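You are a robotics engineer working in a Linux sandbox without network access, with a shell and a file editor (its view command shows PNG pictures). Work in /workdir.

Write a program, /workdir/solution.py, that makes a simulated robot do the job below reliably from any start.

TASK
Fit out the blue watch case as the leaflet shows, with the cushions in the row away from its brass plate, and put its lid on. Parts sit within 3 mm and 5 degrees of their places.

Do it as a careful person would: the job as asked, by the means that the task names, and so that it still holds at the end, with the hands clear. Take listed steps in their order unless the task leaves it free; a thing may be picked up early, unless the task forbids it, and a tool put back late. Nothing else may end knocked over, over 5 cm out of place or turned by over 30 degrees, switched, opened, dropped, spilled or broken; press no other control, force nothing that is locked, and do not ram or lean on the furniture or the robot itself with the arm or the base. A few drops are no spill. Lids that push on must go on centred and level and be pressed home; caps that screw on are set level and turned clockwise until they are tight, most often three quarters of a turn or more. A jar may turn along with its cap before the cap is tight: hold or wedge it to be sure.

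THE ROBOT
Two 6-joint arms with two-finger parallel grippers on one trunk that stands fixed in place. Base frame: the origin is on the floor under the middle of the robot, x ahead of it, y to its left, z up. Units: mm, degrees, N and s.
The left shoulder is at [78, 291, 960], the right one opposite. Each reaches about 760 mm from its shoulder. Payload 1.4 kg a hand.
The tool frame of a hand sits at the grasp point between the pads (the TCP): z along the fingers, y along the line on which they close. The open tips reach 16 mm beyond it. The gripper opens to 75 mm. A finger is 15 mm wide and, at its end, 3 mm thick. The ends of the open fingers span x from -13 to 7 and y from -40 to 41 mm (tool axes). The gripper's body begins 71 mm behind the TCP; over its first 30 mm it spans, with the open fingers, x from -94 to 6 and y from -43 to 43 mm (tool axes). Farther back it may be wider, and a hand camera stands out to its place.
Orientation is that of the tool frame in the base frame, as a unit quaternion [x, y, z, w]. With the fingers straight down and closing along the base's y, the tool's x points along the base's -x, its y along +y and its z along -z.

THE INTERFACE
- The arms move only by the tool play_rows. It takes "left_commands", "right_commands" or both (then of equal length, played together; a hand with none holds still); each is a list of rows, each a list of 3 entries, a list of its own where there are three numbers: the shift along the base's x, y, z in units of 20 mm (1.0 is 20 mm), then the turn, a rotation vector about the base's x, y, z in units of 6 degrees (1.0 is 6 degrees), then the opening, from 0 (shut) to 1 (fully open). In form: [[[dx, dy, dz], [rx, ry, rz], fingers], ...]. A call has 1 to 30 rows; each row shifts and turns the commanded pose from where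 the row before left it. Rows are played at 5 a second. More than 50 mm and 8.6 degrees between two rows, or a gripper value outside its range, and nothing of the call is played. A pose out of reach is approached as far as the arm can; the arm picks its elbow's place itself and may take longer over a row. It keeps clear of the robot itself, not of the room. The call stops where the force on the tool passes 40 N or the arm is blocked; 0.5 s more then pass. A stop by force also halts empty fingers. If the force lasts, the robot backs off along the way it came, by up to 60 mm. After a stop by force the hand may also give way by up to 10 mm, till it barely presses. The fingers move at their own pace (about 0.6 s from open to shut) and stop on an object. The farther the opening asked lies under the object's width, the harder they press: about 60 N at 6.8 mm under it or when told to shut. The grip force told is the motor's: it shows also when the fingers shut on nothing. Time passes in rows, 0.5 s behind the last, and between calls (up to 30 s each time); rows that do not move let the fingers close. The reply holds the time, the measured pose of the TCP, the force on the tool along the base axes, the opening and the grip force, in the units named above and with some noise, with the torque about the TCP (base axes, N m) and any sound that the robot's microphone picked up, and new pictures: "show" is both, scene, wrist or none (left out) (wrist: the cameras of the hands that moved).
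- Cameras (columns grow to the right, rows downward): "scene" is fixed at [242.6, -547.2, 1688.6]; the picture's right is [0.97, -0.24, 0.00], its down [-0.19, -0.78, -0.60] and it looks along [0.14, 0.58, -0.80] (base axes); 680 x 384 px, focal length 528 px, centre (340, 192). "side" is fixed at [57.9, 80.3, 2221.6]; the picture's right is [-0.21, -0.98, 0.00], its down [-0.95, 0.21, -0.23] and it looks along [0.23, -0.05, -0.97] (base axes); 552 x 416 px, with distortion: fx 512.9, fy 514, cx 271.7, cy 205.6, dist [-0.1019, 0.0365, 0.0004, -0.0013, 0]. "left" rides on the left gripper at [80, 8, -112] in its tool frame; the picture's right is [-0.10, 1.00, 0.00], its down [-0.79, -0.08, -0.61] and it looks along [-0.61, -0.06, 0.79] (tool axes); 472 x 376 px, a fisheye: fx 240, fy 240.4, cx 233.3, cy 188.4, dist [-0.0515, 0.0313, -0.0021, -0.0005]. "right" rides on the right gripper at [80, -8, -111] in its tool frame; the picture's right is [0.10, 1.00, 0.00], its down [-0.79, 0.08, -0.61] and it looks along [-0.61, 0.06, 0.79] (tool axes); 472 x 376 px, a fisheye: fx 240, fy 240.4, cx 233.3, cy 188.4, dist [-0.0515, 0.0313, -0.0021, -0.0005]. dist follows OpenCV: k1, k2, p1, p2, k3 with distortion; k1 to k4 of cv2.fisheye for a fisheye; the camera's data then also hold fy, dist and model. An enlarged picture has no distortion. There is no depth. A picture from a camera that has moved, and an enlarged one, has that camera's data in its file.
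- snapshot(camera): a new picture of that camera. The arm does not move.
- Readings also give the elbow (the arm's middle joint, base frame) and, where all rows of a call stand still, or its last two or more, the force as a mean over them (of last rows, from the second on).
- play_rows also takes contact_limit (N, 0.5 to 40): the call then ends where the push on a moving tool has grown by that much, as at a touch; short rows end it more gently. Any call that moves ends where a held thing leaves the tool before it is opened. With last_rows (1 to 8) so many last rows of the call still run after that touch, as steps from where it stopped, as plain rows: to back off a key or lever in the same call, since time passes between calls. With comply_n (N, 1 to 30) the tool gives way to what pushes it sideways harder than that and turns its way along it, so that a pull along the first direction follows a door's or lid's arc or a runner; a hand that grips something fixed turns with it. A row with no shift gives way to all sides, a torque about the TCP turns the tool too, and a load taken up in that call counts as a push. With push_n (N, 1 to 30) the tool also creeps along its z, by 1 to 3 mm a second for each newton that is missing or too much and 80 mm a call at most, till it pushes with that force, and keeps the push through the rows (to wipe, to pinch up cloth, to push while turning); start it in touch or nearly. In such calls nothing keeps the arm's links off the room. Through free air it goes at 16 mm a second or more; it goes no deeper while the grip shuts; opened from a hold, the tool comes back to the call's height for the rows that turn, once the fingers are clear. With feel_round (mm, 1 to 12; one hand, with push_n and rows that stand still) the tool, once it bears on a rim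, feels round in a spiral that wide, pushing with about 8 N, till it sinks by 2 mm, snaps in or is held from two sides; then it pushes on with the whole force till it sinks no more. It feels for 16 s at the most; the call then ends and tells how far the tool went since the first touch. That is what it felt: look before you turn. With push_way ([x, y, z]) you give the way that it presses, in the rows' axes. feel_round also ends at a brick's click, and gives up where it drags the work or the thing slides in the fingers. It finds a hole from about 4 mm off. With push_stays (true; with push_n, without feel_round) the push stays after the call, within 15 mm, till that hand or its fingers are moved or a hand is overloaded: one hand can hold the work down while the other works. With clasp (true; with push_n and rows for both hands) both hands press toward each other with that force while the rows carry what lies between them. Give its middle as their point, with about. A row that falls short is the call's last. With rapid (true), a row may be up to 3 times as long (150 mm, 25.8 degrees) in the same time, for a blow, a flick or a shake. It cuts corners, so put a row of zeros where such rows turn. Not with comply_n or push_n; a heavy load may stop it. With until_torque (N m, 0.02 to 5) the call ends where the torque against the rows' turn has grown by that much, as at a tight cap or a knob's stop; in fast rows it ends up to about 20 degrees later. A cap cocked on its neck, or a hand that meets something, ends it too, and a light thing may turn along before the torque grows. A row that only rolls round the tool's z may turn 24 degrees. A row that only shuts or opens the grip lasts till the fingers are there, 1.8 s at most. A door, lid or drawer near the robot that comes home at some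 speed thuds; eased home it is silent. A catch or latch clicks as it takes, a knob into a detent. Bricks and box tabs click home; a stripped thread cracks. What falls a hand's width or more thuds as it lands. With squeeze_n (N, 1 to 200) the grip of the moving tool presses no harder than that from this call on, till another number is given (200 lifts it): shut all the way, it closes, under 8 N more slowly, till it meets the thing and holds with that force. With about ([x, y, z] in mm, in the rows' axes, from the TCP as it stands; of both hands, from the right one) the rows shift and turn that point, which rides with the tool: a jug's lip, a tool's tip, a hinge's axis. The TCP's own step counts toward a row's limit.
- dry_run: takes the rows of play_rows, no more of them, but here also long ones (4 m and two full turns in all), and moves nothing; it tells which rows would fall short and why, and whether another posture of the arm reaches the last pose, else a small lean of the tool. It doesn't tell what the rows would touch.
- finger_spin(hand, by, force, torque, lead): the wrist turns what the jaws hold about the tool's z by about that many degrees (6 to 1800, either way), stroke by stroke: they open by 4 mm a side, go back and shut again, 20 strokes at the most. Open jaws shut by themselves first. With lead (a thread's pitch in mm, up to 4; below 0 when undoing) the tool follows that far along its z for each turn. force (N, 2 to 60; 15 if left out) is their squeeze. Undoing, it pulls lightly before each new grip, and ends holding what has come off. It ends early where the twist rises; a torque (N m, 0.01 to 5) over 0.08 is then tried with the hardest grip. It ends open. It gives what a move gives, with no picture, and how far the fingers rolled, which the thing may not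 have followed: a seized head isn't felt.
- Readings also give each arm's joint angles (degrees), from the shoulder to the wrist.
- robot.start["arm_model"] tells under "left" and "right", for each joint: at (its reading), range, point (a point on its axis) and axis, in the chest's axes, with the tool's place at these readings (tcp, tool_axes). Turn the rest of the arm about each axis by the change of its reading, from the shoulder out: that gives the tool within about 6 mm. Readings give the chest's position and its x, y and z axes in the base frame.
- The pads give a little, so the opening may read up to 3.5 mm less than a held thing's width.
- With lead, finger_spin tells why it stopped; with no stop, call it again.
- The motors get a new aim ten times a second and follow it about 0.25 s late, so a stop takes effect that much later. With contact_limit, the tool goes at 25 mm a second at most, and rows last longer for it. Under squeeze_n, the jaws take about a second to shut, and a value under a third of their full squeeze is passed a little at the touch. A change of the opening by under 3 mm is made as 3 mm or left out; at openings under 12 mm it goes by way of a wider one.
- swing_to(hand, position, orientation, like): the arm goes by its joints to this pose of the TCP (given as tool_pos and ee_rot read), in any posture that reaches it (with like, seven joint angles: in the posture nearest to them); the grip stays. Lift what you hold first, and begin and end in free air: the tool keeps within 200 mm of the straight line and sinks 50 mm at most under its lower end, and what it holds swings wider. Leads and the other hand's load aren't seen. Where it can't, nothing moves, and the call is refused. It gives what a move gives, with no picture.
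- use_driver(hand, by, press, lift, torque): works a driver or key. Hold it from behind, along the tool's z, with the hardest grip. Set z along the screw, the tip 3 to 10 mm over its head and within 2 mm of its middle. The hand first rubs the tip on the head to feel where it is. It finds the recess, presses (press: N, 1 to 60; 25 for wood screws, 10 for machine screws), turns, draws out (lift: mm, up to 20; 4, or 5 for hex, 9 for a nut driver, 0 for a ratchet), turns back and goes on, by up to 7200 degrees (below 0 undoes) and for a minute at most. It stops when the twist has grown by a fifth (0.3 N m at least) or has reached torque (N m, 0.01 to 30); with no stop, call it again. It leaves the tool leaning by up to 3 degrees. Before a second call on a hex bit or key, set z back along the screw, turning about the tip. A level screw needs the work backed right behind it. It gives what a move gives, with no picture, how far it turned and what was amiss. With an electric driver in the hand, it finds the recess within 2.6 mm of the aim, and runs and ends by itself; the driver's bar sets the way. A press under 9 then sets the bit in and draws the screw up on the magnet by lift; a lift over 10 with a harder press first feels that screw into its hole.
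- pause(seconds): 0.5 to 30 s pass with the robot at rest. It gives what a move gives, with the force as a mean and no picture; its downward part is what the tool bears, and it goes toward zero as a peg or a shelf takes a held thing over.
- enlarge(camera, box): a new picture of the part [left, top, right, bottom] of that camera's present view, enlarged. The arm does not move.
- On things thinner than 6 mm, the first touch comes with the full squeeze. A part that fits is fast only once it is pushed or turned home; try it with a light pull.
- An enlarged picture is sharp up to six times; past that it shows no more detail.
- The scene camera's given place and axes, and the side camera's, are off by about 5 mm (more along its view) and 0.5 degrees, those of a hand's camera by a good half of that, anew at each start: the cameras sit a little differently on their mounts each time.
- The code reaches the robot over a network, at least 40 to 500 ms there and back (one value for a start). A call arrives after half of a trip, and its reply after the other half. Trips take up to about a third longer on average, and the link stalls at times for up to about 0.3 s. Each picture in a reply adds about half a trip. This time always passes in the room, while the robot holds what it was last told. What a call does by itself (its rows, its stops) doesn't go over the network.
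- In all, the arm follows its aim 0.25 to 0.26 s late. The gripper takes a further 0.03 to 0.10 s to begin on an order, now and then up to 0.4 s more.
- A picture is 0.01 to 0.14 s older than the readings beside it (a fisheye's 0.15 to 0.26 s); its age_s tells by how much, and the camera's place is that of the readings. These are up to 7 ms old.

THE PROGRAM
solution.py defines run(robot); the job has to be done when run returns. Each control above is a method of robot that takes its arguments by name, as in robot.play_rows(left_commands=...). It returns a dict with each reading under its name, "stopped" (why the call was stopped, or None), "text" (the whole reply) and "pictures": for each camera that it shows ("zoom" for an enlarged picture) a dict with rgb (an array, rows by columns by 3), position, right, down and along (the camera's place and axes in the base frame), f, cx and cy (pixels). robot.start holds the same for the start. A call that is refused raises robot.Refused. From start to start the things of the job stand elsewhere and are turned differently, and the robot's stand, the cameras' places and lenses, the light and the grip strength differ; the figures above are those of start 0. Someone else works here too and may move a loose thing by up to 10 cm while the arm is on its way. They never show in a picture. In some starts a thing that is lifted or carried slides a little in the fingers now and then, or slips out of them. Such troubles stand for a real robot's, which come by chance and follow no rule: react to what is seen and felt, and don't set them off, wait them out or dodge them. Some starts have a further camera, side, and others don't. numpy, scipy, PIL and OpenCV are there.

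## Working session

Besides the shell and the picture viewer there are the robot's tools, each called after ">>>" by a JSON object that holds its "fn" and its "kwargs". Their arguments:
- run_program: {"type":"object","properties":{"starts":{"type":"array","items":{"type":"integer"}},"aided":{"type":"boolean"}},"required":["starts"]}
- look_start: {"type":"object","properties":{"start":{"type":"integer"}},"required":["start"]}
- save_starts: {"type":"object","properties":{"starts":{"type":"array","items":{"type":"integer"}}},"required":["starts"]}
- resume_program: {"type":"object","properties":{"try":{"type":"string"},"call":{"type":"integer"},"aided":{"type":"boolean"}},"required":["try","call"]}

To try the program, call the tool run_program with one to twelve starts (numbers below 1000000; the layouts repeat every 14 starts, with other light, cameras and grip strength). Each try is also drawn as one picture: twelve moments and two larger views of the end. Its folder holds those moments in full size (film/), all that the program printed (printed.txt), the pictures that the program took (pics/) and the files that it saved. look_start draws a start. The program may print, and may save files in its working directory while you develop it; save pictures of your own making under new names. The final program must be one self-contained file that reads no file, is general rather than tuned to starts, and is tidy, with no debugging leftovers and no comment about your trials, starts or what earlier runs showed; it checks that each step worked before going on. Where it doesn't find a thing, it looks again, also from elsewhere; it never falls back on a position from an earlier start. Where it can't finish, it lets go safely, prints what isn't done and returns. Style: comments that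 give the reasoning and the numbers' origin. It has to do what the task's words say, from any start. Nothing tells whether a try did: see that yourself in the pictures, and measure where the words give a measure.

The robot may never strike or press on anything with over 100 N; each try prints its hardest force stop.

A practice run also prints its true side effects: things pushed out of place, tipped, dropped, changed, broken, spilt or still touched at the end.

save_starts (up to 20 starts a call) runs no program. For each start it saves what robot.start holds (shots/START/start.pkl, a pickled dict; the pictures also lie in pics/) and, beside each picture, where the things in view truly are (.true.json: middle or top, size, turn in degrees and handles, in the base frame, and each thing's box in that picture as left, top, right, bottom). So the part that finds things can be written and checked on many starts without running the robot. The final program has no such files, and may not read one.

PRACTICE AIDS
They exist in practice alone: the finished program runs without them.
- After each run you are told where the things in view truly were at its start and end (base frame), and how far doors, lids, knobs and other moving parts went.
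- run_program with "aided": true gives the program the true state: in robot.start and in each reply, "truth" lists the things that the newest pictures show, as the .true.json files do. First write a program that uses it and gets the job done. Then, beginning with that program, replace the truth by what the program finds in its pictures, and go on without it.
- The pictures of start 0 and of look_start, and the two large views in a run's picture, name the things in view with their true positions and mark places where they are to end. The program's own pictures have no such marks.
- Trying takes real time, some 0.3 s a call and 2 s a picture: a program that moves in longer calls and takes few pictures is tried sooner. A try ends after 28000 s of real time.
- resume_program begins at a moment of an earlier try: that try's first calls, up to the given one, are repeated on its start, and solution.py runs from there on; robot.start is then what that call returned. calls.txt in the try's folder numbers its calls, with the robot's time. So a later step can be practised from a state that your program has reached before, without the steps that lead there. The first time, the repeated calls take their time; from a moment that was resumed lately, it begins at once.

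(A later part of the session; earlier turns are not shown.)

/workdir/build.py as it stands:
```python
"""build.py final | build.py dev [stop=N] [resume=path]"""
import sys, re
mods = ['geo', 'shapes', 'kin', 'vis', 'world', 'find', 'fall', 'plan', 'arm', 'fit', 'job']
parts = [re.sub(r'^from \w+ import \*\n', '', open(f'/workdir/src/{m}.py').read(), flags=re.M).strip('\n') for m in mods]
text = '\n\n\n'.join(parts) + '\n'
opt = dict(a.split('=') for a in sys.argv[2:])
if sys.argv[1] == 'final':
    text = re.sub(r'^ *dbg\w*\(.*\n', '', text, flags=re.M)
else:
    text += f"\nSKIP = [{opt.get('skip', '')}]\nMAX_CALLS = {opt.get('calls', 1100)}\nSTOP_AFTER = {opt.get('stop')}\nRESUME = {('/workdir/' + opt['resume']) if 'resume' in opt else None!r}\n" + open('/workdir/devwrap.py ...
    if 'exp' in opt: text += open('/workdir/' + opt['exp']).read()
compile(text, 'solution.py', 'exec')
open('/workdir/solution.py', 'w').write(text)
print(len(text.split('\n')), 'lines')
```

View /workdir/runs/039_start435/film.png

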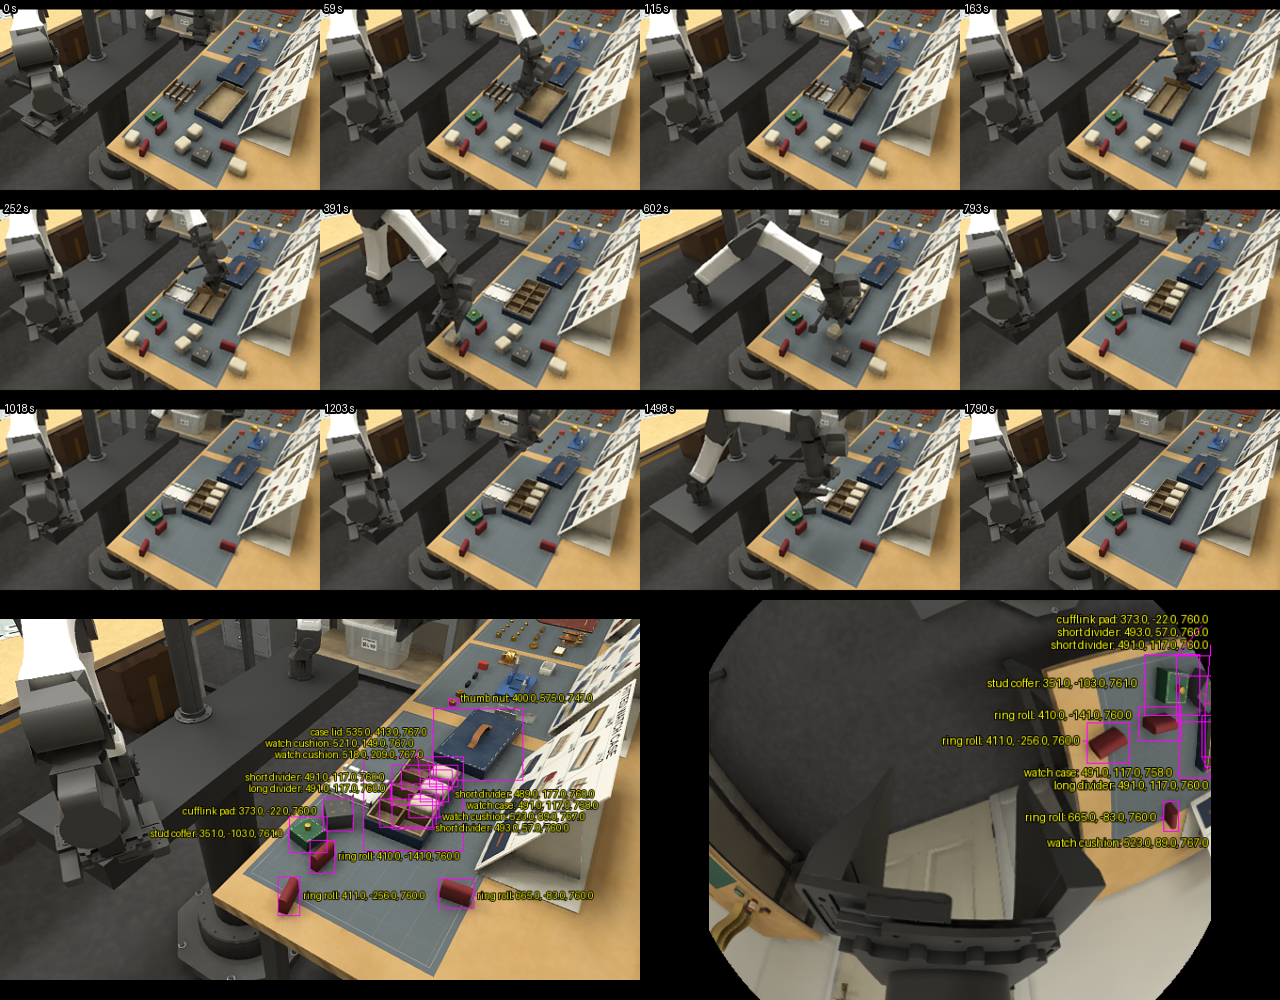

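```bash
cd /workdir; sleep 60; for i in $(seq 1 50); do pgrep -f fake.py >/dev/null || break; sleep 2; done; tail -5 fake6.txt | cut -c1-200; python3 build.py final; cp solution.py final_040.txt; cp -r src src_040; awk 'length>120' solution.py | wc -l; grep -n "dbg\|pickle\|open(" solution.py | head; python3 -m py_compile solution.py && python3 -m pyflakes solution.py 2>&1 | head; diff final_039.txt final_040.txt; head -45 solution.py
```

```text
The case is fitted out and its lid is on.
2225 lines
0
python3.13: No module named pyflakes
898,899c898,901
<     """No turn, and one, two and three quarter turns about a shape's middle."""
<     return pose(np.tile(shape.centre, (4, 1)), rot(np.outer([0, 90, 180, 270], axis))) @ pose(-shape.centre)
---
>     """No turn, and one, two and three quarter turns about the middle of a shape's body, less any knob or strap."""
>     body = np.vstack([solid.points for solid in shape.solids if solid.paint == shape.solids[0].paint])
>     middle = (body.min(0) + body.max(0)) / 2
>     return pose(np.tile(middle, (4, 1)), rot(np.outer([0, 90, 180, 270], axis))) @ pose(-middle)
1881c1883,1885
<                 if part in self.doubtful():
---
>                 # One that seems to stand upright is doubted only by two pictures that show it well.
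>                 clear = 2 if part.local is None else sum(shot.shown([part]) > 0.7 for shot in shots[-4:])
>                 if part in self.doubtful() and clear > 1:
1903a1908,1909
>         if thing.kind in SMALL and self.world.match(self.picture, self.world.family(self.case))[0] < FOUND:
>             self.refit(self.case, level(6, 2))      # the hand may have dragged it along
2031a2038
>             arm.rise(12)        # opened wider down there, a finger could rub on a divider and draw it up
"""Fits out the watch case as its leaflet shows, and puts the lid on.

The arms' readings err by far more than the parts have play, so everything is measured with the hand
cameras: known shapes are fitted to the edges in each picture, and one filter keeps the things' poses
and the hands' errors. A planner picks the hand and the grip for each step, each part is felt into its
seat and then looked at, and after any setback the job takes stock and plans anew.
"""
import copy
import itertools

import cv2
import numpy as np
from scipy.ndimage import gaussian_filter1d, maximum_filter
from scipy.spatial import ConvexHull
from scipy.spatial.transform import Rotation

# ------------------------------------------------------------------------------------------------
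# Poses: 4 x 4 matrices, in mm and degrees. A twist is a shift followed by a rotation vector.
# ------------------------------------------------------------------------------------------------

UP = np.array([0.0, 0.0, 1.0])


def rot(vector):
    matrices = Rotation.from_rotvec(np.reshape(vector, (-1, 3)), degrees=True).as_matrix()
    return matrices.reshape(np.shape(vector) + (3,))


def rotvec(matrix):
    return Rotation.from_matrix(matrix[:3, :3]).as_rotvec(degrees=True)


def pose(place=(0, 0, 0), axes=None, yaw=0.0):
    """One pose, or a stack of them for a stack of places."""
    T = np.tile(np.eye(4), np.shape(place)[:-1] + (1, 1))
    T[..., :3, :3] = rot(np.multiply.outer(yaw, UP)) if axes is None else axes
    T[..., :3, 3] = place
    return T


def inv(T):
    return np.linalg.inv(T)


def apply(T, points):
```

>>> {"fn": "run_program", "kwargs": {"starts": [436,437,438,439,440,441,442,443,444,445]}}

```text
start 436: the program ran to its end; ended at 1291 s after 793 calls; force stops 0; side effects: none; picture: runs/040_start436/film.png
truly, at the start (base frame, mm): watch case middle [545.0, 114.0, 758.0], turned -90.0 degrees; long divider middle [447.0, 153.0, 762.0], turned -91.0 degrees; short divider middle [416.0, 154.0, 762.0], turned -91.0 degrees; short divider middle [384.0, 154.0, 762.0], turned -91.0 degrees; short divider middle [352.0, 155.0, 762.0], turned -91.0 degrees; watch cushion middle [492.0, -57.0, 761.0], turned 99.0 degrees; watch cushion middle [720.0, -190.0, 761.0], turned -82.0 degrees; watch cushion middle [628.0, -76.0, 761.0], turned -93.0 degrees; watch cushion middle [479.0, -243.0, 761.0], turned -119.0 degrees; ring roll middle [640.0, -245.0, 760.0], turned -19.0 degrees; ring roll middle [451.0,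 -130.0, 760.0], turned 175.0 degrees; ring roll middle [569.0, -198.0, 760.0], turned -94.0 degrees; cufflink pad middle [344.0, -58.0, 760.0], turned -177.0 degrees; stud coffer middle [333.0, -246.0, 761.0], turned 16.0 degrees; case lid middle [541.0, 407.0, 767.0], turned -4.0 degrees; thumb nut middle [400.0, 575.0, 747.0], turned -90.0 degrees
truly, at the end (base frame, mm): watch case middle [543.0, 110.0, 758.0], turned -90.0 degrees; long divider middle [544.0, 110.0, 760.0], turned -90.0 degrees; short divider middle [544.0, 171.0, 760.0], turned 0.0 degrees; short divider middle [544.0, 110.0, 760.0], turned 0.0 degrees; short divider middle [544.0, 51.0, 760.0], turned 0.0 degrees; watch cushion middle [574.0, 200.0, 767.0], turned 90.0 degrees; watch cushion middle [573.0, 20.0, 767.0], turned -90.0 degrees; watch cushion middle [574.0, 80.0, 767.0], turned 90.0 degrees; watch cushion middle [575.0, 139.0, 767.0], turned -90.0 degrees; ring roll middle [514.0, 201.0, 766.0], turned 90.0 degrees; ring roll middle [515.0, 219.0, 766.0], turned -90.0 degrees; ring roll middle [515.0, 182.0, 766.0], turned 90.0 degrees; cufflink pad middle [514.0, 141.0, 766.0], turned 180.0 degrees; stud coffer middle [514.0, 21.0, 767.0], turned 89.0 degrees; case lid middle [545.0, 110.0, 796.0], turned -90.0 degrees; thumb nut middle [400.0, 575.0, 747.0], turned -90.0 degrees
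The case is fitted out and its lid is on.

start 437: the program ran to its end; ended at 1396 s after 736 calls; force stops 0; side effects: none; picture: runs/040_start437/film.png
truly, at the start (base frame, mm): watch case middle [564.0, 156.0, 758.0], turned -101.0 degrees; long divider middle [417.0, 134.0, 762.0], turned -97.0 degrees; short divider middle [385.0, 137.0, 762.0], turned -97.0 degrees; short divider middle [353.0, 141.0, 762.0], turned -97.0 degrees; short divider middle [322.0, 145.0, 762.0], turned -97.0 degrees; watch cushion middle [681.0, -65.0, 761.0], turned -58.0 degrees; watch cushion middle [361.0, -175.0, 761.0], turned 18.0 degrees; watch cushion middle [449.0, -136.0, 761.0], turned 130.0 degrees; watch cushion middle [705.0, -177.0, 761.0], turned -159.0 degrees; ring roll middle [579.0, -209.0, 760.0], turned -114.0 degrees; ring roll middle [577.0, -36.0, 760.0], turned -129.0 degrees; ring roll middle [604.0, -140.0, 760.0], turned 112.0 degrees; cufflink pad middle [345.0, 275.0, 760.0], turned -30.0 degrees; stud coffer middle [403.0, -50.0, 761.0], turned 72.0 degrees; case lid middle [470.0, 421.0, 767.0], turned -8.0 degrees; divider holder middle [369.0, 139.0, 749.0], turned -97.0 degrees
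truly, at the end (base frame, mm): watch case middle [526.0, 168.0, 758.0], turned -99.0 degrees; long divider middle [527.0, 167.0, 760.0], turned -99.0 degrees; short divider middle [536.0, 227.0, 760.0], turned -9.0 degrees; short divider middle [526.0, 168.0, 760.0], turned -9.0 degrees; short divider middle [517.0, 108.0, 760.0], turned -9.0 degrees; watch cushion middle [541.0, 73.0, 767.0], turned -99.0 degrees; watch cushion middle [570.0, 251.0, 767.0], turned 81.0 degrees; watch cushion middle [560.0, 192.0, 767.0], turned 81.0 degrees; watch cushion middle [551.0, 133.0, 767.0], turned -98.0 degrees; ring roll middle [514.0, 279.0, 766.0], turned -99.0 degrees; ring roll middle [512.0, 260.0, 766.0], turned 81.0 degrees; cufflink pad middle [501.0, 203.0, 766.0], turned 171.0 degrees; stud coffer middle [483.0, 84.0, 767.0], turned 81.0 degrees; case lid middle [527.0, 167.0, 796.0], turned -99.0 degrees; thumb nut middle [400.0, 625.0, 747.0], turned -90.0 degrees; thumb nut middle [400.0, 685.0, 747.0], turned -90.0 degrees
Setback: the case is not where it was.
The case is fitted out and its lid is on.

start 438: the program ran to its end; ended at 1313 s after 758 calls; force stops 0; side effects: none; picture: runs/040_start438/film.png
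truly, at the start (base frame, mm): watch case middle [521.0, 208.0, 758.0], turned -101.0 degrees; long divider middle [367.0, 223.0, 762.0], turned -96.0 degrees; short divider middle [335.0, 226.0, 762.0], turned -96.0 degrees; short divider middle [303.0, 230.0, 762.0], turned -96.0 degrees; short divider middle [272.0, 233.0, 762.0], turned -96.0 degrees; watch cushion middle [472.0, -166.0, 761.0], turned 14.0 degrees; watch cushion middle [308.0, -23.0, 761.0], turned 1.0 degrees; watch cushion middle [580.0, -147.0, 761.0], turned -15.0 degrees; watch cushion middle [702.0, -46.0, 761.0], turned 158.0 degrees; ring roll middle [295.0, 68.0, 760.0], turned -151.0 degrees; ring roll middle [565.0, 13.0, 760.0], turned 92.0 degrees; ring roll middle [578.0, -59.0, 760.0], turned -11.0 degrees; cufflink pad middle [431.0, 17.0, 760.0], turned -13.0 degrees; stud coffer middle [432.0, -73.0, 761.0], turned -74.0 degrees; case lid middle [450.0, 498.0, 767.0], turned 151.0 degrees; divider holder middle [319.0, 228.0, 749.0], turned -96.0 degrees
truly, at the end (base frame, mm): watch case middle [517.0, 209.0, 758.0], turned -101.0 degrees; long divider middle [518.0, 209.0, 760.0], turned -101.0 degrees; short divider middle [529.0, 268.0, 760.0], turned 169.0 degrees; short divider middle [517.0, 209.0, 760.0], turned 169.0 degrees; short divider middle [506.0, 151.0, 760.0], turned -11.0 degrees; watch cushion middle [552.0, 232.0, 767.0], turned 79.0 degrees; watch cushion middle [564.0, 292.0, 767.0], turned 78.0 degrees; watch cushion middle [541.0, 174.0, 767.0], turned 79.0 degrees; watch cushion middle [529.0, 115.0, 767.0], turned 79.0 degrees; ring roll middle [510.0, 322.0, 766.0], turned -101.0 degrees; ring roll middle [503.0, 285.0, 766.0], turned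 79.0 degrees; ring roll middle [506.0, 304.0, 766.0], turned 79.0 degrees; cufflink pad middle [495.0, 244.0, 766.0], turned 79.0 degrees; stud coffer middle [471.0, 127.0, 767.0], turned -11.0 degrees; case lid middle [518.0, 210.0, 796.0], turned 79.0 degrees; divider holder middle [318.0, 228.0, 749.0], turned -96.0 degrees
The case is fitted out and its lid is on.

start 439: the program ran to its end; ended at 1675 s after 961 calls; force stops 0; side effects: case coffer on the floor; picture: runs/040_start439/film.png
truly, at the start (base frame, mm): watch case middle [593.0, 111.0, 758.0], turned -89.0 degrees; long divider middle [483.0, 108.0, 762.0], turned -96.0 degrees; short divider middle [451.0, 112.0, 762.0], turned -96.0 degrees; short divider middle [419.0, 115.0, 762.0], turned -96.0 degrees; short divider middle [387.0, 118.0, 762.0], turned -96.0 degrees; watch cushion middle [546.0, -62.0, 761.0], turned -9.0 degrees; watch cushion middle [463.0, -127.0, 761.0], turned -143.0 degrees; watch cushion middle [675.0, -96.0, 761.0], turned 152.0 degrees; watch cushion middle [673.0, -191.0, 761.0], turned 176.0 degrees; ring roll middle [410.0, -247.0, 760.0], turned -41.0 degrees; ring roll middle [535.0, -138.0, 760.0], turned -13.0 degrees; ring roll middle [651.0, -268.0, 760.0], turned -65.0 degrees; cufflink pad middle [413.0, -40.0, 760.0], turned -153.0 degrees; stud coffer middle [491.0, -230.0, 761.0], turned 148.0 degrees; case lid middle [541.0, 409.0, 767.0], turned 29.0 degrees; divider holder middle [435.0, 113.0, 749.0], turned -96.0 degrees
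truly, at the end (base frame, mm): watch case middle [579.0, 150.0, 758.0], turned -87.0 degrees; long divider middle [580.0, 150.0, 760.0], turned -87.0 degrees; short divider middle [577.0, 210.0, 760.0], turned 3.0 degrees; short divider middle [580.0, 149.0, 760.0], turned 3.0 degrees; short divider middle [583.0, 90.0, 760.0], turned 3.0 degrees; watch cushion middle [609.0, 180.0, 767.0], turned -87.0 degrees; watch cushion middle [605.0, 240.0, 767.0], turned -88.0 degrees; watch cushion middle [615.0, 61.0, 767.0], turned 93.0 degrees; watch cushion middle [612.0, 121.0, 767.0], turned -87.0 degrees; ring roll middle [544.0, 257.0, 766.0], turned -87.0 degrees; ring roll middle [547.0, 220.0, 766.0], turned 93.0 degrees; ring roll middle [546.0, 239.0, 766.0], turned -87.0 degrees; cufflink pad middle [548.0, 178.0, 766.0], turned -178.0 degrees; case lid middle [541.0, 409.0, 767.0], turned 29.0 degrees; thumb nut middle [450.0, 575.0, 747.0], turned -90.0 degrees; thumb nut middle [450.0, 635.0, 747.0], turned -90.0 degrees
Setback: stopped in row 10 (left hand): the held thing left the tool; the commanded pose is now the measured one.
The coffer has slipped out of the hand.
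Setback: stopped in row 6 (left hand): the held thing left the tool; the commanded pose is now the measured one.
The coffer has slipped out of the hand.
Setback: not found: coffer.
Setback: not found: coffer.
Setback: not found: coffer.
Setback: not found: coffer.
Setback: not found: coffer.
Not in place: coffer, lid.

start 440: the program ran to its end; ended at 1324 s after 786 calls; force stops 0; side effects: none; picture: runs/040_start440/film.png
truly, at the start (base frame, mm): watch case middle [547.0, 129.0, 758.0], turned -84.0 degrees; long divider middle [436.0, 110.0, 762.0], turned -90.0 degrees; short divider middle [404.0, 110.0, 762.0], turned -90.0 degrees; short divider middle [372.0, 110.0, 762.0], turned -90.0 degrees; short divider middle [340.0, 110.0, 762.0], turned -90.0 degrees; watch cushion middle [610.0, -63.0, 761.0], turned 179.0 degrees; watch cushion middle [519.0, -119.0, 761.0], turned -51.0 degrees; watch cushion middle [629.0, -135.0, 761.0], turned 71.0 degrees; watch cushion middle [607.0, -227.0, 761.0], turned -78.0 degrees; ring roll middle [401.0, -19.0, 760.0], turned -5.0 degrees; ring roll middle [455.0, -226.0, 760.0], turned -94.0 degrees; ring roll middle [344.0, -165.0, 760.0], turned -100.0 degrees; cufflink pad middle [338.0, -240.0, 760.0], turned 177.0 degrees; stud coffer middle [428.0, -108.0, 761.0], turned 5.0 degrees; case lid middle [461.0, 379.0, 767.0], turned -13.0 degrees; divider holder middle [388.0, 110.0, 749.0], turned -90.0 degrees
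truly, at the end (base frame, mm): watch case middle [546.0, 127.0, 758.0], turned -83.0 degrees; long divider middle [547.0, 128.0, 760.0], turned -83.0 degrees; short divider middle [540.0, 188.0, 760.0], turned 7.0 degrees; short divider middle [547.0, 127.0, 760.0], turned 7.0 degrees; short divider middle [554.0, 68.0, 760.0], turned 7.0 degrees; watch cushion middle [580.0, 101.0, 767.0], turned -83.0 degrees; watch cushion middle [566.0, 221.0, 767.0], turned -83.0 degrees; watch cushion middle [587.0, 43.0, 767.0], turned 97.0 degrees; watch cushion middle [573.0, 161.0, 767.0], turned -83.0 degrees; ring roll middle [504.0, 232.0, 766.0], turned 97.0 degrees; ring roll middle [507.0, 214.0, 766.0], turned -82.0 degrees; ring roll middle [509.0, 195.0, 766.0], turned -83.0 degrees; cufflink pad middle [514.0, 154.0, 766.0], turned -83.0 degrees; stud coffer middle [528.0, 36.0, 767.0], turned 97.0 degrees; case lid middle [548.0, 127.0, 796.0], turned -83.0 degrees; thumb nut middle [400.0, 575.0, 747.0], turned -90.0 degrees
The case is fitted out and its lid is on.

start 441: the program ran to its end; ended at 1288 s after 715 calls; force stops 0; side effects: none; picture: runs/040_start441/film.png
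truly, at the start (base frame, mm): watch case middle [590.0, 19.0, 758.0], turned -86.0 degrees; long divider middle [444.0, -8.0, 762.0], turned -67.0 degrees; short divider middle [415.0, -20.0, 762.0], turned -67.0 degrees; short divider middle [385.0, -33.0, 762.0], turned -67.0 degrees; short divider middle [356.0, -45.0, 762.0], turned -67.0 degrees; watch cushion middle [729.0, -311.0, 761.0], turned 102.0 degrees; watch cushion middle [650.0, -271.0, 761.0], turned -4.0 degrees; watch cushion middle [653.0, -195.0, 761.0], turned -107.0 degrees; watch cushion middle [489.0, -362.0, 761.0], turned 34.0 degrees; ring roll middle [357.0, -277.0, 760.0], turned -32.0 degrees; ring roll middle [567.0, -252.0, 760.0], turned -101.0 degrees; ring roll middle [367.0, -168.0, 760.0], turned -177.0 degrees; cufflink pad middle [461.0, -180.0, 760.0], turned 69.0 degrees; stud coffer middle [373.0, -360.0, 761.0], turned 157.0 degrees; case lid middle [470.0, 307.0, 767.0], turned -54.0 degrees; divider holder middle [400.0, -27.0, 749.0], turned -67.0 degrees
truly, at the end (base frame, mm): watch case middle [527.0, 32.0, 758.0], turned -69.0 degrees; long divider middle [528.0, 33.0, 760.0], turned -69.0 degrees; short divider middle [528.0, 32.0, 760.0], turned 21.0 degrees; short divider middle [506.0, 89.0, 760.0], turned 21.0 degrees; short divider middle [549.0, -23.0, 760.0], turned -159.0 degrees; watch cushion middle [588.0, -41.0, 767.0], turned 112.0 degrees; watch cushion middle [566.0, 15.0, 767.0], turned -69.0 degrees; watch cushion middle [544.0, 72.0, 767.0], turned -69.0 degrees; ring roll middle [475.0, 89.0, 766.0], turned -69.0 degrees; ring roll middle [467.0, 107.0, 766.0], turned 111.0 degrees; ring roll middle [461.0, 123.0, 766.0], turned -69.0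 degrees; cufflink pad middle [490.0, 49.0, 766.0], turned 21.0 degrees; case lid middle [529.0, 32.0, 796.0], turned -69.0 degrees; thumb nut middle [400.0, 475.0, 747.0], turned -90.0 degrees; thumb nut middle [400.0, 535.0, 747.0], turned -90.0 degrees; bearing cap middle [400.0, 605.0, 746.0], turned -90.0 degrees
The case is fitted out and its lid is on.

start 442: the program ran to its end; ended at 1396 s after 803 calls; force stops 0; side effects: none; picture: runs/040_start442/film.png
truly, at the start (base frame, mm): watch case middle [609.0, 54.0, 758.0], turned -80.0 degrees; long divider middle [457.0, 58.0, 762.0], turned -92.0 degrees; short divider middle [425.0, 59.0, 762.0], turned -92.0 degrees; short divider middle [393.0, 60.0, 762.0], turned -92.0 degrees; short divider middle [361.0, 61.0, 762.0], turned -92.0 degrees; watch cushion middle [473.0, -309.0, 761.0], turned 87.0 degrees; watch cushion middle [550.0, -177.0, 761.0], turned 27.0 degrees; watch cushion middle [556.0, -326.0, 761.0], turned -91.0 degrees; watch cushion middle [711.0, -294.0, 761.0], turned 75.0 degrees; ring roll middle [483.0, -158.0, 760.0], turned -4.0 degrees; ring roll middle [390.0, -89.0, 760.0], turned 46.0 degrees; ring roll middle [720.0, -192.0, 760.0], turned 58.0 degrees; cufflink pad middle [385.0, -288.0, 760.0], turned 64.0 degrees; stud coffer middle [408.0, -202.0, 761.0], turned -92.0 degrees; case lid middle [531.0, 355.0, 767.0], turned 131.0 degrees; divider holder middle [409.0, 59.0, 749.0], turned -92.0 degrees
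truly, at the end (base frame, mm): watch case middle [551.0, 68.0, 758.0], turned -90.0 degrees; long divider middle [552.0, 68.0, 760.0], turned -90.0 degrees; short divider middle [552.0, 129.0, 760.0], turned 0.0 degrees; short divider middle [551.0, 68.0, 760.0], turned 0.0 degrees; short divider middle [551.0, 9.0, 760.0], turned 0.0 degrees; watch cushion middle [582.0, 158.0, 767.0], turned 90.0 degrees; watch cushion middle [581.0, 39.0, 767.0], turned 90.0 degrees; watch cushion middle [581.0, 98.0, 767.0], turned -91.0 degrees; watch cushion middle [580.0, -22.0, 767.0], turned 90.0 degrees; ring roll middle [521.0, 140.0, 766.0], turned 90.0 degrees; ring roll middle [523.0, 178.0, 766.0], turned 90.0 degrees; ring roll middle [523.0, 159.0, 766.0], turned 90.0 degrees; cufflink pad middle [521.0, 100.0, 766.0], turned 0.0 degrees; stud coffer middle [520.0, -21.0, 767.0], turned 0.0 degrees; case lid middle [552.0, 68.0, 796.0], turned 90.0 degrees; thumb nut middle [450.0, 525.0, 747.0], turned -90.0 degrees
The case is fitted out and its lid is on.

start 443: the program ran to its end; ended at 1251 s after 756 calls; force stops 0; side effects: none; picture: runs/040_start443/film.png
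truly, at the start (base frame, mm): watch case middle [569.0, 21.0, 758.0], turned -94.0 degrees; long divider middle [423.0, 56.0, 762.0], turned -103.0 degrees; short divider middle [392.0, 63.0, 762.0], turned -103.0 degrees; short divider middle [361.0, 71.0, 762.0], turned -103.0 degrees; short divider middle [329.0, 78.0, 762.0], turned -103.0 degrees; watch cushion middle [479.0, -155.0, 761.0], turned -82.0 degrees; watch cushion middle [370.0, -341.0, 761.0], turned 172.0 degrees; watch cushion middle [621.0, -164.0, 761.0], turned 144.0 degrees; watch cushion middle [568.0, -253.0, 761.0], turned -85.0 degrees; ring roll middle [375.0, -182.0, 760.0], turned -78.0 degrees; ring roll middle [564.0, -346.0, 760.0], turned -30.0 degrees; ring roll middle [664.0, -342.0, 760.0], turned 129.0 degrees; cufflink pad middle [336.0, -96.0, 760.0], turned 18.0 degrees; stud coffer middle [370.0, -247.0, 761.0], turned -14.0 degrees; case lid middle [485.0, 311.0, 767.0], turned 21.0 degrees; thumb nut middle [400.0, 475.0, 747.0], turned -90.0 degrees
truly, at the end (base frame, mm): watch case middle [523.0, 28.0, 758.0], turned -91.0 degrees; long divider middle [523.0, 28.0, 760.0], turned -91.0 degrees; short divider middle [524.0, 88.0, 760.0], turned -1.0 degrees; short divider middle [523.0, 27.0, 760.0], turned -1.0 degrees; short divider middle [522.0, -32.0, 760.0], turned 179.0 degrees; watch cushion middle [555.0, 118.0, 767.0], turned -90.0 degrees; watch cushion middle [551.0, -63.0, 767.0], turned 90.0 degrees; watch cushion middle [552.0, -4.0, 767.0], turned -91.0 degrees; ring roll middle [495.0, 137.0, 766.0], turned 89.0 degrees; ring roll middle [495.0, 100.0, 766.0], turned 89.0 degrees; ring roll middle [496.0, 118.0, 766.0], turned 89.0 degrees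; cufflink pad middle [494.0, 57.0, 766.0], turned -1.0 degrees; stud coffer middle [492.0, -62.0, 767.0], turned -91.0 degrees; case lid middle [524.0, 27.0, 796.0], turned -91.0 degrees; guide deck middle [550.0, 505.0, 748.0], turned 0.0 degrees; edge painter frame middle [530.0, 670.0, 772.0], turned -90.0 degrees
Setback: the cushion has been moved.
The case is fitted out and its lid is on.

start 444: the program ran to its end; ended at 1274 s after 793 calls; force stops 0; side effects: none; picture: runs/040_start444/film.png
truly, at the start (base frame, mm): watch case middle [569.0, 110.0, 758.0], turned -91.0 degrees; long divider middle [436.0, 110.0, 762.0], turned -90.0 degrees; short divider middle [404.0, 110.0, 762.0], turned -90.0 degrees; short divider middle [372.0, 110.0, 762.0], turned -90.0 degrees; short divider middle [340.0, 110.0, 762.0], turned -90.0 degrees; watch cushion middle [553.0, -68.0, 761.0], turned -75.0 degrees; watch cushion middle [606.0, -261.0, 761.0], turned 53.0 degrees; watch cushion middle [625.0, -147.0, 761.0], turned 129.0 degrees; watch cushion middle [372.0, -252.0, 761.0], turned 74.0 degrees; ring roll middle [420.0, -135.0, 760.0], turned -68.0 degrees; ring roll middle [332.0, -67.0, 760.0], turned 116.0 degrees; ring roll middle [431.0, -60.0, 760.0], turned -144.0 degrees; cufflink pad middle [348.0, 229.0, 760.0], turned 121.0 degrees; stud coffer middle [501.0, -148.0, 761.0], turned -176.0 degrees; case lid middle [435.0, 377.0, 767.0], turned -10.0 degrees; divider holder middle [388.0, 110.0, 749.0], turned -90.0 degrees
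truly, at the end (base frame, mm): watch case middle [523.0, 149.0, 758.0], turned -90.0 degrees; long divider middle [524.0, 149.0, 760.0], turned -90.0 degrees; short divider middle [524.0, 149.0, 760.0], turned 0.0 degrees; short divider middle [524.0, 209.0, 760.0], turned 0.0 degrees; short divider middle [524.0, 89.0, 760.0], turned 0.0 degrees; watch cushion middle [553.0, 179.0, 767.0], turned -90.0 degrees; watch cushion middle [554.0, 118.0, 767.0], turned -90.0 degrees; watch cushion middle [554.0, 59.0, 767.0], turned 90.0 degrees; watch cushion middle [554.0, 239.0, 767.0], turned -91.0 degrees; ring roll middle [494.0, 238.0, 766.0], turned -90.0 degrees; ring roll middle [494.0, 257.0, 766.0], turned 90.0 degrees; ring roll middle [494.0, 220.0, 766.0], turned -90.0 degrees; cufflink pad middle [495.0, 179.0, 766.0], turned 0.0 degrees; stud coffer middle [494.0, 59.0, 767.0], turned -90.0 degrees; case lid middle [524.0, 148.0, 796.0], turned -90.0 degrees; thumb nut middle [400.0, 575.0, 747.0], turned -90.0 degrees
Setback: stopped in row 5 (left hand): the held thing left the tool; the commanded pose is now the measured one.
The short divider has slipped out of the hand.
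Setback: stopped in row 6 (right hand): the held thing left the tool; the commanded pose is now the measured one.
The coffer has slipped out of the hand.
The case is fitted out and its lid is on.

start 445: the program ran to its end; ended at 1791 s after 981 calls; force stops 0; side effects: none; picture: runs/040_start445/film.png
truly, at the start (base frame, mm): watch case middle [669.0, -6.0, 758.0], turned -124.0 degrees; long divider middle [591.0, 122.0, 762.0], turned -131.0 degrees; short divider middle [567.0, 143.0, 762.0], turned -131.0 degrees; short divider middle [543.0, 164.0, 762.0], turned -131.0 degrees; short divider middle [518.0, 185.0, 762.0], turned -131.0 degrees; watch cushion middle [582.0, -173.0, 761.0], turned -128.0 degrees; watch cushion middle [675.0, -351.0, 761.0], turned -26.0 degrees; watch cushion middle [482.0, -156.0, 761.0], turned -98.0 degrees; watch cushion middle [476.0, -343.0, 761.0], turned 124.0 degrees; ring roll middle [349.0, 34.0, 760.0], turned -157.0 degrees; ring roll middle [335.0, -161.0, 760.0], turned 156.0 degrees; ring roll middle [407.0, -84.0, 760.0], turned -72.0 degrees; cufflink pad middle [426.0, 65.0, 760.0], turned -96.0 degrees; stud coffer middle [299.0, -95.0, 761.0], turned 135.0 degrees; case lid middle [792.0, 222.0, 767.0], turned -41.0 degrees; divider holder middle [555.0, 153.0, 749.0], turned -131.0 degrees
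truly, at the end (base frame, mm): watch case middle [512.0, -200.0, 758.0], turned -114.0 degrees; long divider middle [513.0, -200.0, 760.0], turned -114.0 degrees; short divider middle [537.0, -145.0, 760.0], turned 156.0 degrees; short divider middle [513.0, -200.0, 760.0], turned 156.0 degrees; short divider middle [489.0, -255.0, 760.0], turned 156.0 degrees; watch cushion middle [528.0, -238.0, 767.0], turned -114.0 degrees; watch cushion middle [504.0, -293.0, 767.0], turned 66.0 degrees; watch cushion middle [577.0, -130.0, 767.0], turned -114.0 degrees; watch cushion middle [554.0, -181.0, 767.0], turned 66.0 degrees; ring roll middle [515.0, -123.0, 766.0], turned 66.0 degrees; ring roll middle [522.0, -106.0, 766.0], turned 66.0 degrees; ring roll middle [530.0, -89.0, 766.0], turned -114.0 degrees; cufflink pad middle [498.0, -160.0, 766.0], turned -114.0 degrees; stud coffer middle [450.0, -269.0, 767.0], turned -24.0 degrees; case lid middle [514.0, -200.0, 796.0], turned -114.0 degrees
Setback: the case has been moved.
The cushion sits badly, and is taken out again.
The cushion sits badly, and is taken out again.
The cushion sits badly, and is taken out again.
Not in place: cushion.
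```

```bash
cd /workdir; cmp solution.py final_040.txt && echo same; cat chk.py; ls runs/040_start445 runs/040_start445/film | head -40
```

```text
same
"""chk.py file: lines 'name cx cy yaw; x y z yaw; ...' -> offsets from the seats in case axes"""
import sys,numpy as np
S=np.array([(0,0),(-60,0),(60,0)]+[(x,30) for x in(-90,-30,30,90)]+[(-108.6,-30),(-90,-30),(-71.4,-30),(-30,-30),(90,-30)])
for l in open(sys.argv[1]):
    p=[[float(x) for x in q.split()] for q in l.strip().split(';')]; n,cx,cy,yaw=p[0]; a=np.radians(yaw); R=np.array([[np.cos(a),np.sin(a)],[-np.sin(a),np.cos(a)]])
    o=[]
    for x,y in p[1:]:
        q=R@[x-cx-0.5,y-cy]; d=q-S; k=np.hypot(*d.T).argmin(); o.append(f'{S[k][0]:.0f},{S[k][1]:.0f}:({d[k][0]:.1f} {d[k][1]:.1f})')
    print(int(n),*o)
runs/040_start445:
calls.txt
film
film.png
pics
printed.txt
solution.py

runs/040_start445/film:
00_0s.png
01_54s.png
02_106s.png
03_164s.png
04_262s.png
05_407s.png
06_629s.png
07_777s.png
08_959s.png
09_1182s.png
10_1454s.png
11_1791s.png
```

>>> {"fn": "run_program", "kwargs": {"starts": [446,447,448,449]}}

```text
start 446: the program ran to its end; ended at 1367 s after 809 calls; force stops 0; side effects: none; picture: runs/041_start446/film.png
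truly, at the start (base frame, mm): watch case middle [610.0, 57.0, 758.0], turned -88.0 degrees; long divider middle [460.0, 60.0, 762.0], turned -90.0 degrees; short divider middle [428.0, 61.0, 762.0], turned -90.0 degrees; short divider middle [396.0, 61.0, 762.0], turned -90.0 degrees; short divider middle [364.0, 61.0, 762.0], turned -90.0 degrees; watch cushion middle [522.0, -262.0, 761.0], turned -1.0 degrees; watch cushion middle [582.0, -151.0, 761.0], turned 51.0 degrees; watch cushion middle [682.0, -293.0, 761.0], turned -133.0 degrees; watch cushion middle [686.0, -176.0, 761.0], turned -4.0 degrees; ring roll middle [461.0, -314.0, 760.0], turned -6.0 degrees; ring roll middle [399.0, -71.0, 760.0], turned -109.0 degrees; ring roll middle [496.0, -206.0, 760.0], turned 99.0 degrees; cufflink pad middle [377.0, -149.0, 760.0], turned -16.0 degrees; stud coffer middle [394.0, -274.0, 761.0], turned 129.0 degrees; case lid middle [465.0, 338.0, 767.0], turned -100.0 degrees; thumb nut middle [450.0, 525.0, 747.0], turned -90.0 degrees
truly, at the end (base frame, mm): watch case middle [570.0, 69.0, 758.0], turned -81.0 degrees; long divider middle [571.0, 69.0, 760.0], turned -81.0 degrees; short divider middle [561.0, 129.0, 760.0], turned 9.0 degrees; short divider middle [570.0, 69.0, 760.0], turned 9.0 degrees; short divider middle [580.0, 10.0, 760.0], turned 9.0 degrees; watch cushion middle [585.0, 162.0, 767.0], turned -81.0 degrees; watch cushion middle [595.0, 104.0, 767.0], turned -81.0 degrees; watch cushion middle [614.0, -14.0, 767.0], turned -82.0 degrees; watch cushion middle [604.0, 45.0, 767.0], turned 99.0 degrees; ring roll middle [526.0, 154.0, 766.0], turned 99.0 degrees; ring roll middle [523.0, 172.0, 766.0], turned -81.0 degrees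; ring roll middle [530.0, 135.0, 766.0], turned -81.0 degrees; cufflink pad middle [536.0, 94.0, 766.0], turned 9.0 degrees; stud coffer middle [555.0, -24.0, 767.0], turned 99.0 degrees; case lid middle [571.0, 69.0, 796.0], turned 99.0 degrees; thumb nut middle [450.0, 525.0, 747.0], turned -90.0 degrees
The case is fitted out and its lid is on.

start 447: the program ran to its end; ended at 1542 s after 835 calls; force stops 0; side effects: none; picture: runs/041_start447/film.png
truly, at the start (base frame, mm): watch case middle [586.0, 71.0, 758.0], turned -93.0 degrees; long divider middle [464.0, 74.0, 762.0], turned -80.0 degrees; short divider middle [433.0, 69.0, 762.0], turned -80.0 degrees; short divider middle [401.0, 63.0, 762.0], turned -80.0 degrees; short divider middle [370.0, 57.0, 762.0], turned -80.0 degrees; watch cushion middle [675.0, -142.0, 761.0], turned -83.0 degrees; watch cushion middle [532.0, -318.0, 761.0], turned 71.0 degrees; watch cushion middle [401.0, -289.0, 761.0], turned 8.0 degrees; watch cushion middle [608.0, -218.0, 761.0], turned 80.0 degrees; ring roll middle [345.0, 281.0, 760.0], turned 160.0 degrees; ring roll middle [316.0, -239.0, 760.0], turned 53.0 degrees; ring roll middle [374.0, -50.0, 760.0], turned -62.0 degrees; cufflink pad middle [482.0, -141.0, 760.0], turned 3.0 degrees; stud coffer middle [395.0, -157.0, 761.0], turned -38.0 degrees; case lid middle [518.0, 357.0, 767.0], turned -45.0 degrees; divider holder middle [417.0, 66.0, 749.0], turned -80.0 degrees
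truly, at the end (base frame, mm): watch case middle [553.0, 77.0, 758.0], turned -81.0 degrees; long divider middle [554.0, 77.0, 760.0], turned -81.0 degrees; short divider middle [544.0, 136.0, 760.0], turned 9.0 degrees; short divider middle [554.0, 77.0, 760.0], turned 9.0 degrees; short divider middle [563.0, 18.0, 760.0], turned 9.0 degrees; watch cushion middle [598.0, -11.0, 767.0], turned -81.0 degrees; watch cushion middle [578.0, 112.0, 767.0], turned -81.0 degrees; watch cushion middle [569.0, 169.0, 767.0], turned -82.0 degrees; watch cushion middle [588.0, 52.0, 767.0], turned -82.0 degrees; ring roll middle [507.0, 180.0, 766.0], turned 99.0 degrees; ring roll middle [511.0, 161.0, 766.0], turned 100.0 degrees; ring roll middle [513.0, 143.0, 766.0], turned 99.0 degrees; cufflink pad middle [519.0, 103.0, 766.0], turned 99.0 degrees; stud coffer middle [537.0, -17.0, 767.0], turned 9.0 degrees; case lid middle [518.0, 357.0, 767.0], turned -45.0 degrees; thumb nut middle [400.0, 525.0, 747.0], turned -90.0 degrees
The cushion sits badly, and is taken out again.
Setback: stopped in row 2 (right hand): the held thing left the tool; the commanded pose is now the measured one.
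Setback: no hand can take the cushion to its place.
Setback: no hand can take the cushion to its place.
Setback: no hand can take the cushion to its place.
Setback: no hand can take the cushion to its place.
Setback: no hand can take the cushion to its place.
Setback: no hand can take the cushion to its place.
Setback: no hand can take the cushion to its place.
Setback: no hand can take the cushion to its place.
Setback: no hand can take the cushion to its place.
Setback: no hand can take the cushion to its place.
Setback: no hand can take the cushion to its place.
Setback: no hand can take the cushion to its place.
Setback: no hand can take the cushion to its place.
Setback: no hand can take the cushion to its place.
Not in place: cushion, lid.

start 448: the program ran to its end; ended at 1418 s after 789 calls; force stops 0; side effects: none; picture: runs/041_start448/film.png
truly, at the start (base frame, mm): watch case middle [537.0, 152.0, 758.0], turned -92.0 degrees; long divider middle [389.0, 127.0, 762.0], turned -108.0 degrees; short divider middle [359.0, 137.0, 762.0], turned -108.0 degrees; short divider middle [328.0, 147.0, 762.0], turned -108.0 degrees; short divider middle [298.0, 158.0, 762.0], turned -108.0 degrees; watch cushion middle [699.0, -119.0, 761.0], turned 28.0 degrees; watch cushion middle [298.0, 22.0, 761.0], turned 45.0 degrees; watch cushion middle [530.0, -23.0, 761.0], turned -89.0 degrees; watch cushion middle [568.0, -117.0, 761.0], turned -81.0 degrees; ring roll middle [479.0, -125.0, 760.0], turned -59.0 degrees; ring roll middle [365.0, -213.0, 760.0], turned 131.0 degrees; ring roll middle [532.0, -224.0, 760.0], turned 67.0 degrees; cufflink pad middle [379.0, -123.0, 760.0], turned -129.0 degrees; stud coffer middle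 [292.0, -139.0, 761.0], turned -87.0 degrees; case lid middle [423.0, 452.0, 767.0], turned -151.0 degrees; divider holder middle [344.0, 142.0, 749.0], turned -108.0 degrees
truly, at the end (base frame, mm): watch case middle [535.0, 156.0, 758.0], turned -92.0 degrees; long divider middle [537.0, 156.0, 760.0], turned -92.0 degrees; short divider middle [538.0, 216.0, 760.0], turned 178.0 degrees; short divider middle [534.0, 96.0, 760.0], turned -2.0 degrees; short divider middle [536.0, 155.0, 760.0], turned -2.0 degrees; watch cushion middle [563.0, 64.0, 767.0], turned 88.0 degrees; watch cushion middle [570.0, 244.0, 767.0], turned 88.0 degrees; watch cushion middle [567.0, 184.0, 767.0], turned -94.0 degrees; watch cushion middle [565.0, 124.0, 767.0], turned -92.0 degrees; ring roll middle [511.0, 265.0, 766.0], turned -92.0 degrees; ring roll middle [510.0, 228.0, 766.0], turned -92.0 degrees; ring roll middle [510.0, 246.0, 766.0], turned -92.0 degrees; cufflink pad middle [508.0, 187.0, 766.0], turned 178.0 degrees; stud coffer middle [502.0, 67.0, 767.0], turned -2.0 degrees; case lid middle [537.0, 155.0, 796.0], turned 88.0 degrees; thumb nut middle [350.0, 625.0, 747.0], turned -90.0 degrees
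Setback: stopped in row 8 (left hand): the held thing left the tool; the commanded pose is now the measured one.
The coffer has slipped out of the hand.
The case is fitted out and its lid is on.

start 449: the program ran to its end; ended at 809 s after 459 calls; force stops 0; side effects: none; picture: runs/041_start449/film.png
truly, at the start (base frame, mm): watch case middle [555.0, 133.0, 758.0], turned -96.0 degrees; long divider middle [406.0, 95.0, 762.0], turned -91.0 degrees; short divider middle [374.0, 95.0, 762.0], turned -91.0 degrees; short divider middle [343.0, 96.0, 762.0], turned -91.0 degrees; short divider middle [311.0, 96.0, 762.0], turned -91.0 degrees; watch cushion middle [348.0, -244.0, 761.0], turned 7.0 degrees; watch cushion middle [531.0, -88.0, 761.0], turned -9.0 degrees; watch cushion middle [523.0, -169.0, 761.0], turned 166.0 degrees; watch cushion middle [724.0, -149.0, 761.0], turned -91.0 degrees; ring roll middle [665.0, -83.0, 760.0], turned -83.0 degrees; ring roll middle [411.0, -256.0, 760.0], turned 12.0 degrees; ring roll middle [410.0, -141.0, 760.0], turned -6.0 degrees; cufflink pad middle [602.0, -174.0, 760.0], turned 0.0 degrees; stud coffer middle [351.0, -103.0, 761.0], turned -103.0 degrees; case lid middle [535.0, 413.0, 767.0], turned 86.0 degrees; divider holder middle [358.0, 95.0, 749.0], turned -91.0 degrees
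truly, at the end (base frame, mm): watch case middle [503.0, 148.0, 758.0], turned -95.0 degrees; long divider middle [503.0, 148.0, 760.0], turned -95.0 degrees; short divider middle [509.0, 208.0, 760.0], turned -6.0 degrees; short divider middle [504.0, 148.0, 760.0], turned -6.0 degrees; short divider middle [498.0, 88.0, 760.0], turned -5.0 degrees; watch cushion middle [541.0, 236.0, 767.0], turned -96.0 degrees; watch cushion middle [531.0, 115.0, 767.0], turned 84.0 degrees; watch cushion middle [536.0, 175.0, 767.0], turned 85.0 degrees; watch cushion middle [760.0, -66.0, 761.0], turned -84.0 degrees; ring roll middle [665.0, -83.0, 760.0], turned -83.0 degrees; ring roll middle [411.0, -256.0, 760.0], turned 12.0 degrees; ring roll middle [410.0, -141.0, 760.0], turned -6.0 degrees; cufflink pad middle [395.0, -25.0, 760.0], turned 128.0 degrees; stud coffer middle [351.0, -103.0, 761.0], turned -103.0 degrees; case lid middle [535.0, 413.0, 767.0], turned 86.0 degrees; thumb nut middle [400.0, 575.0, 747.0], turned -90.0 degrees
Setback: the cushion has been moved.
Setback: no hand can take the cushion to its place.
Setback: no hand can take the cushion to its place.
Setback: no hand can take the cushion to its place.
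Setback: no hand can take the cushion to its place.
Setback: no hand can take the cushion to its place.
Setback: no hand can take the cushion to its place.
Setback: no hand can take the cushion to its place.
Setback: no hand can take the cushion to its place.
Setback: no hand can take the cushion to its place.
Setback: no hand can take the cushion to its place.
Setback: no hand can take the cushion to its place.
Setback: no hand can take the cushion to its place.
Setback: no hand can take the cushion to its place.
Setback: no hand can take the cushion to its place.
Not in place: cushion, roll, roll, roll, pad, coffer, lid.
```

```bash
cd /workdir; cmp solution.py final_040.txt && echo same; cat > c40.txt <<'E'
436 543 110 -90; 574 200; 573 20; 574 80; 575 139; 514 201; 515 219; 515 182; 514 141; 514 21
437 526 168 -99; 541 73; 570 251; 560 192; 551 133; 514 279; 512 260; 501 203; 483 84
438 517 209 -101; 552 232; 564 292; 541 174; 529 115; 510 322; 503 285; 506 304; 495 244; 471 127
440 546 127 -83; 580 101; 566 221; 587 43; 573 161; 504 232; 507 214; 509 195; 514 154; 528 36
441 527 32 -69; 588 -41; 566 15; 544 72; 475 89; 467 107; 461 123; 490 49
442 551 68 -90; 582 158; 581 39; 581 98; 580 -22; 521 140; 523 178; 523 159; 521 100; 520 -21
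443 523 28 -91; 555 118; 551 -63; 552 -4; 495 137; 495 100; 496 118; 494 57; 492 -62
444 523 149 -90; 553 179; 554 118; 554 59; 554 239; 494 238; 494 257; 494 220; 495 179; 494 59
445 512 -200 -114; 528 -238; 504 -293; 577 -130; 554 -181
446 570 69 -81; 585 162; 595 104; 614 -14; 604 45; 526 154; 523 172; 530 135; 536 94; 555 -24
447 553 77 -81; 598 -11; 578 112; 569 169; 588 52
448 535 156 -92; 563 64; 570 244; 567 184; 565 124; 511 265; 510 228; 510 246; 508 187; 502 67
E
python3 chk.py c40.txt
```

```text
same
436 -90,30:(0.0 0.5) 90,30:(0.0 -0.5) 30,30:(0.0 0.5) -30,30:(1.0 1.5) -90,-30:(-1.0 0.5) -109,-30:(-0.4 1.5) -71,-30:(-0.6 1.5) -30,-30:(-1.0 0.5) 90,-30:(-1.0 0.5)
437 90,30:(1.6 -0.8) -90,30:(1.2 -0.0) -30,30:(1.1 -0.7) 30,30:(0.7 -0.3) -109,-30:(0.9 0.3) -90,-30:(1.4 1.3) -30,-30:(-0.6 -0.7) 90,-30:(-0.2 0.2)
438 -30,30:(0.8 -0.5) -90,30:(-0.3 -0.2) 30,30:(-0.1 -0.3) 90,30:(0.1 -0.8) -109,-30:(-0.9 1.1) -71,-30:(-0.4 1.3) -90,-30:(-1.1 0.6) -30,-30:(-0.1 1.2) 90,-30:(-0.6 0.0)
440 30,30:(-0.1 0.1) -90,30:(-0.9 0.8) 90,30:(-1.7 -0.0) -30,30:(-0.5 0.4) -109,-30:(-0.8 0.6) -90,-30:(-1.2 1.4) -71,-30:(-0.7 1.1) -30,-30:(-0.8 1.0) 90,-30:(-1.9 0.5)
441 90,30:(-0.2 0.3) 30,30:(-0.3 -0.1) -30,30:(-1.4 -0.3) -71,-30:(-0.6 1.4) -90,-30:(-1.7 0.4) -109,-30:(-0.2 0.5) -30,-30:(0.7 1.1)
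442 -90,30:(0.0 0.5) 30,30:(-1.0 -0.5) -30,30:(0.0 -0.5) 90,30:(0.0 -1.5) -71,-30:(-0.6 -0.5) -109,-30:(-1.4 1.5) -90,-30:(-1.0 1.5) -30,-30:(-2.0 -0.5) 90,-30:(-1.0 -1.5)
443 -90,30:(-0.5 -0.1) 90,30:(0.5 -0.9) 30,30:(1.5 -0.9) -109,-30:(0.1 -0.4) -71,-30:(-0.1 0.2) -90,-30:(0.5 0.9) -30,-30:(1.5 -0.0) 90,-30:(0.5 0.1)
444 -30,30:(0.0 -0.5) 30,30:(1.0 0.5) 90,30:(0.0 0.5) -90,30:(0.0 0.5) -90,-30:(1.0 0.5) -109,-30:(0.6 0.5) -71,-30:(0.4 0.5) -30,-30:(0.0 1.5) 90,-30:(0.0 0.5)
445 30,30:(-1.6 -0.4) 90,30:(-1.6 0.1) -90,30:(-0.2 0.5) -30,30:(-4.2 0.2)
446 -90,30:(0.4 -1.1) -30,30:(-0.7 -0.3) 90,30:(-1.2 -0.0) 30,30:(-1.1 -0.7) -90,-30:(-0.9 -0.7) -109,-30:(-0.6 -0.8) -71,-30:(-0.1 0.3) -30,-30:(-0.1 -0.2) 90,-30:(-0.6 0.1)
447 90,30:(3.9 0.2) -30,30:(-0.7 -0.3) -90,30:(1.6 -0.3) 30,30:(0.1 0.2)
448 90,30:(1.0 0.7) -90,30:(0.8 1.4) -30,30:(0.9 0.5) 30,30:(1.0 0.6) -109,-30:(0.5 1.7) -71,-30:(0.3 2.0) -90,-30:(0.9 1.4) -30,-30:(-0.0 1.4) 90,-30:(0.1 -0.4)
```

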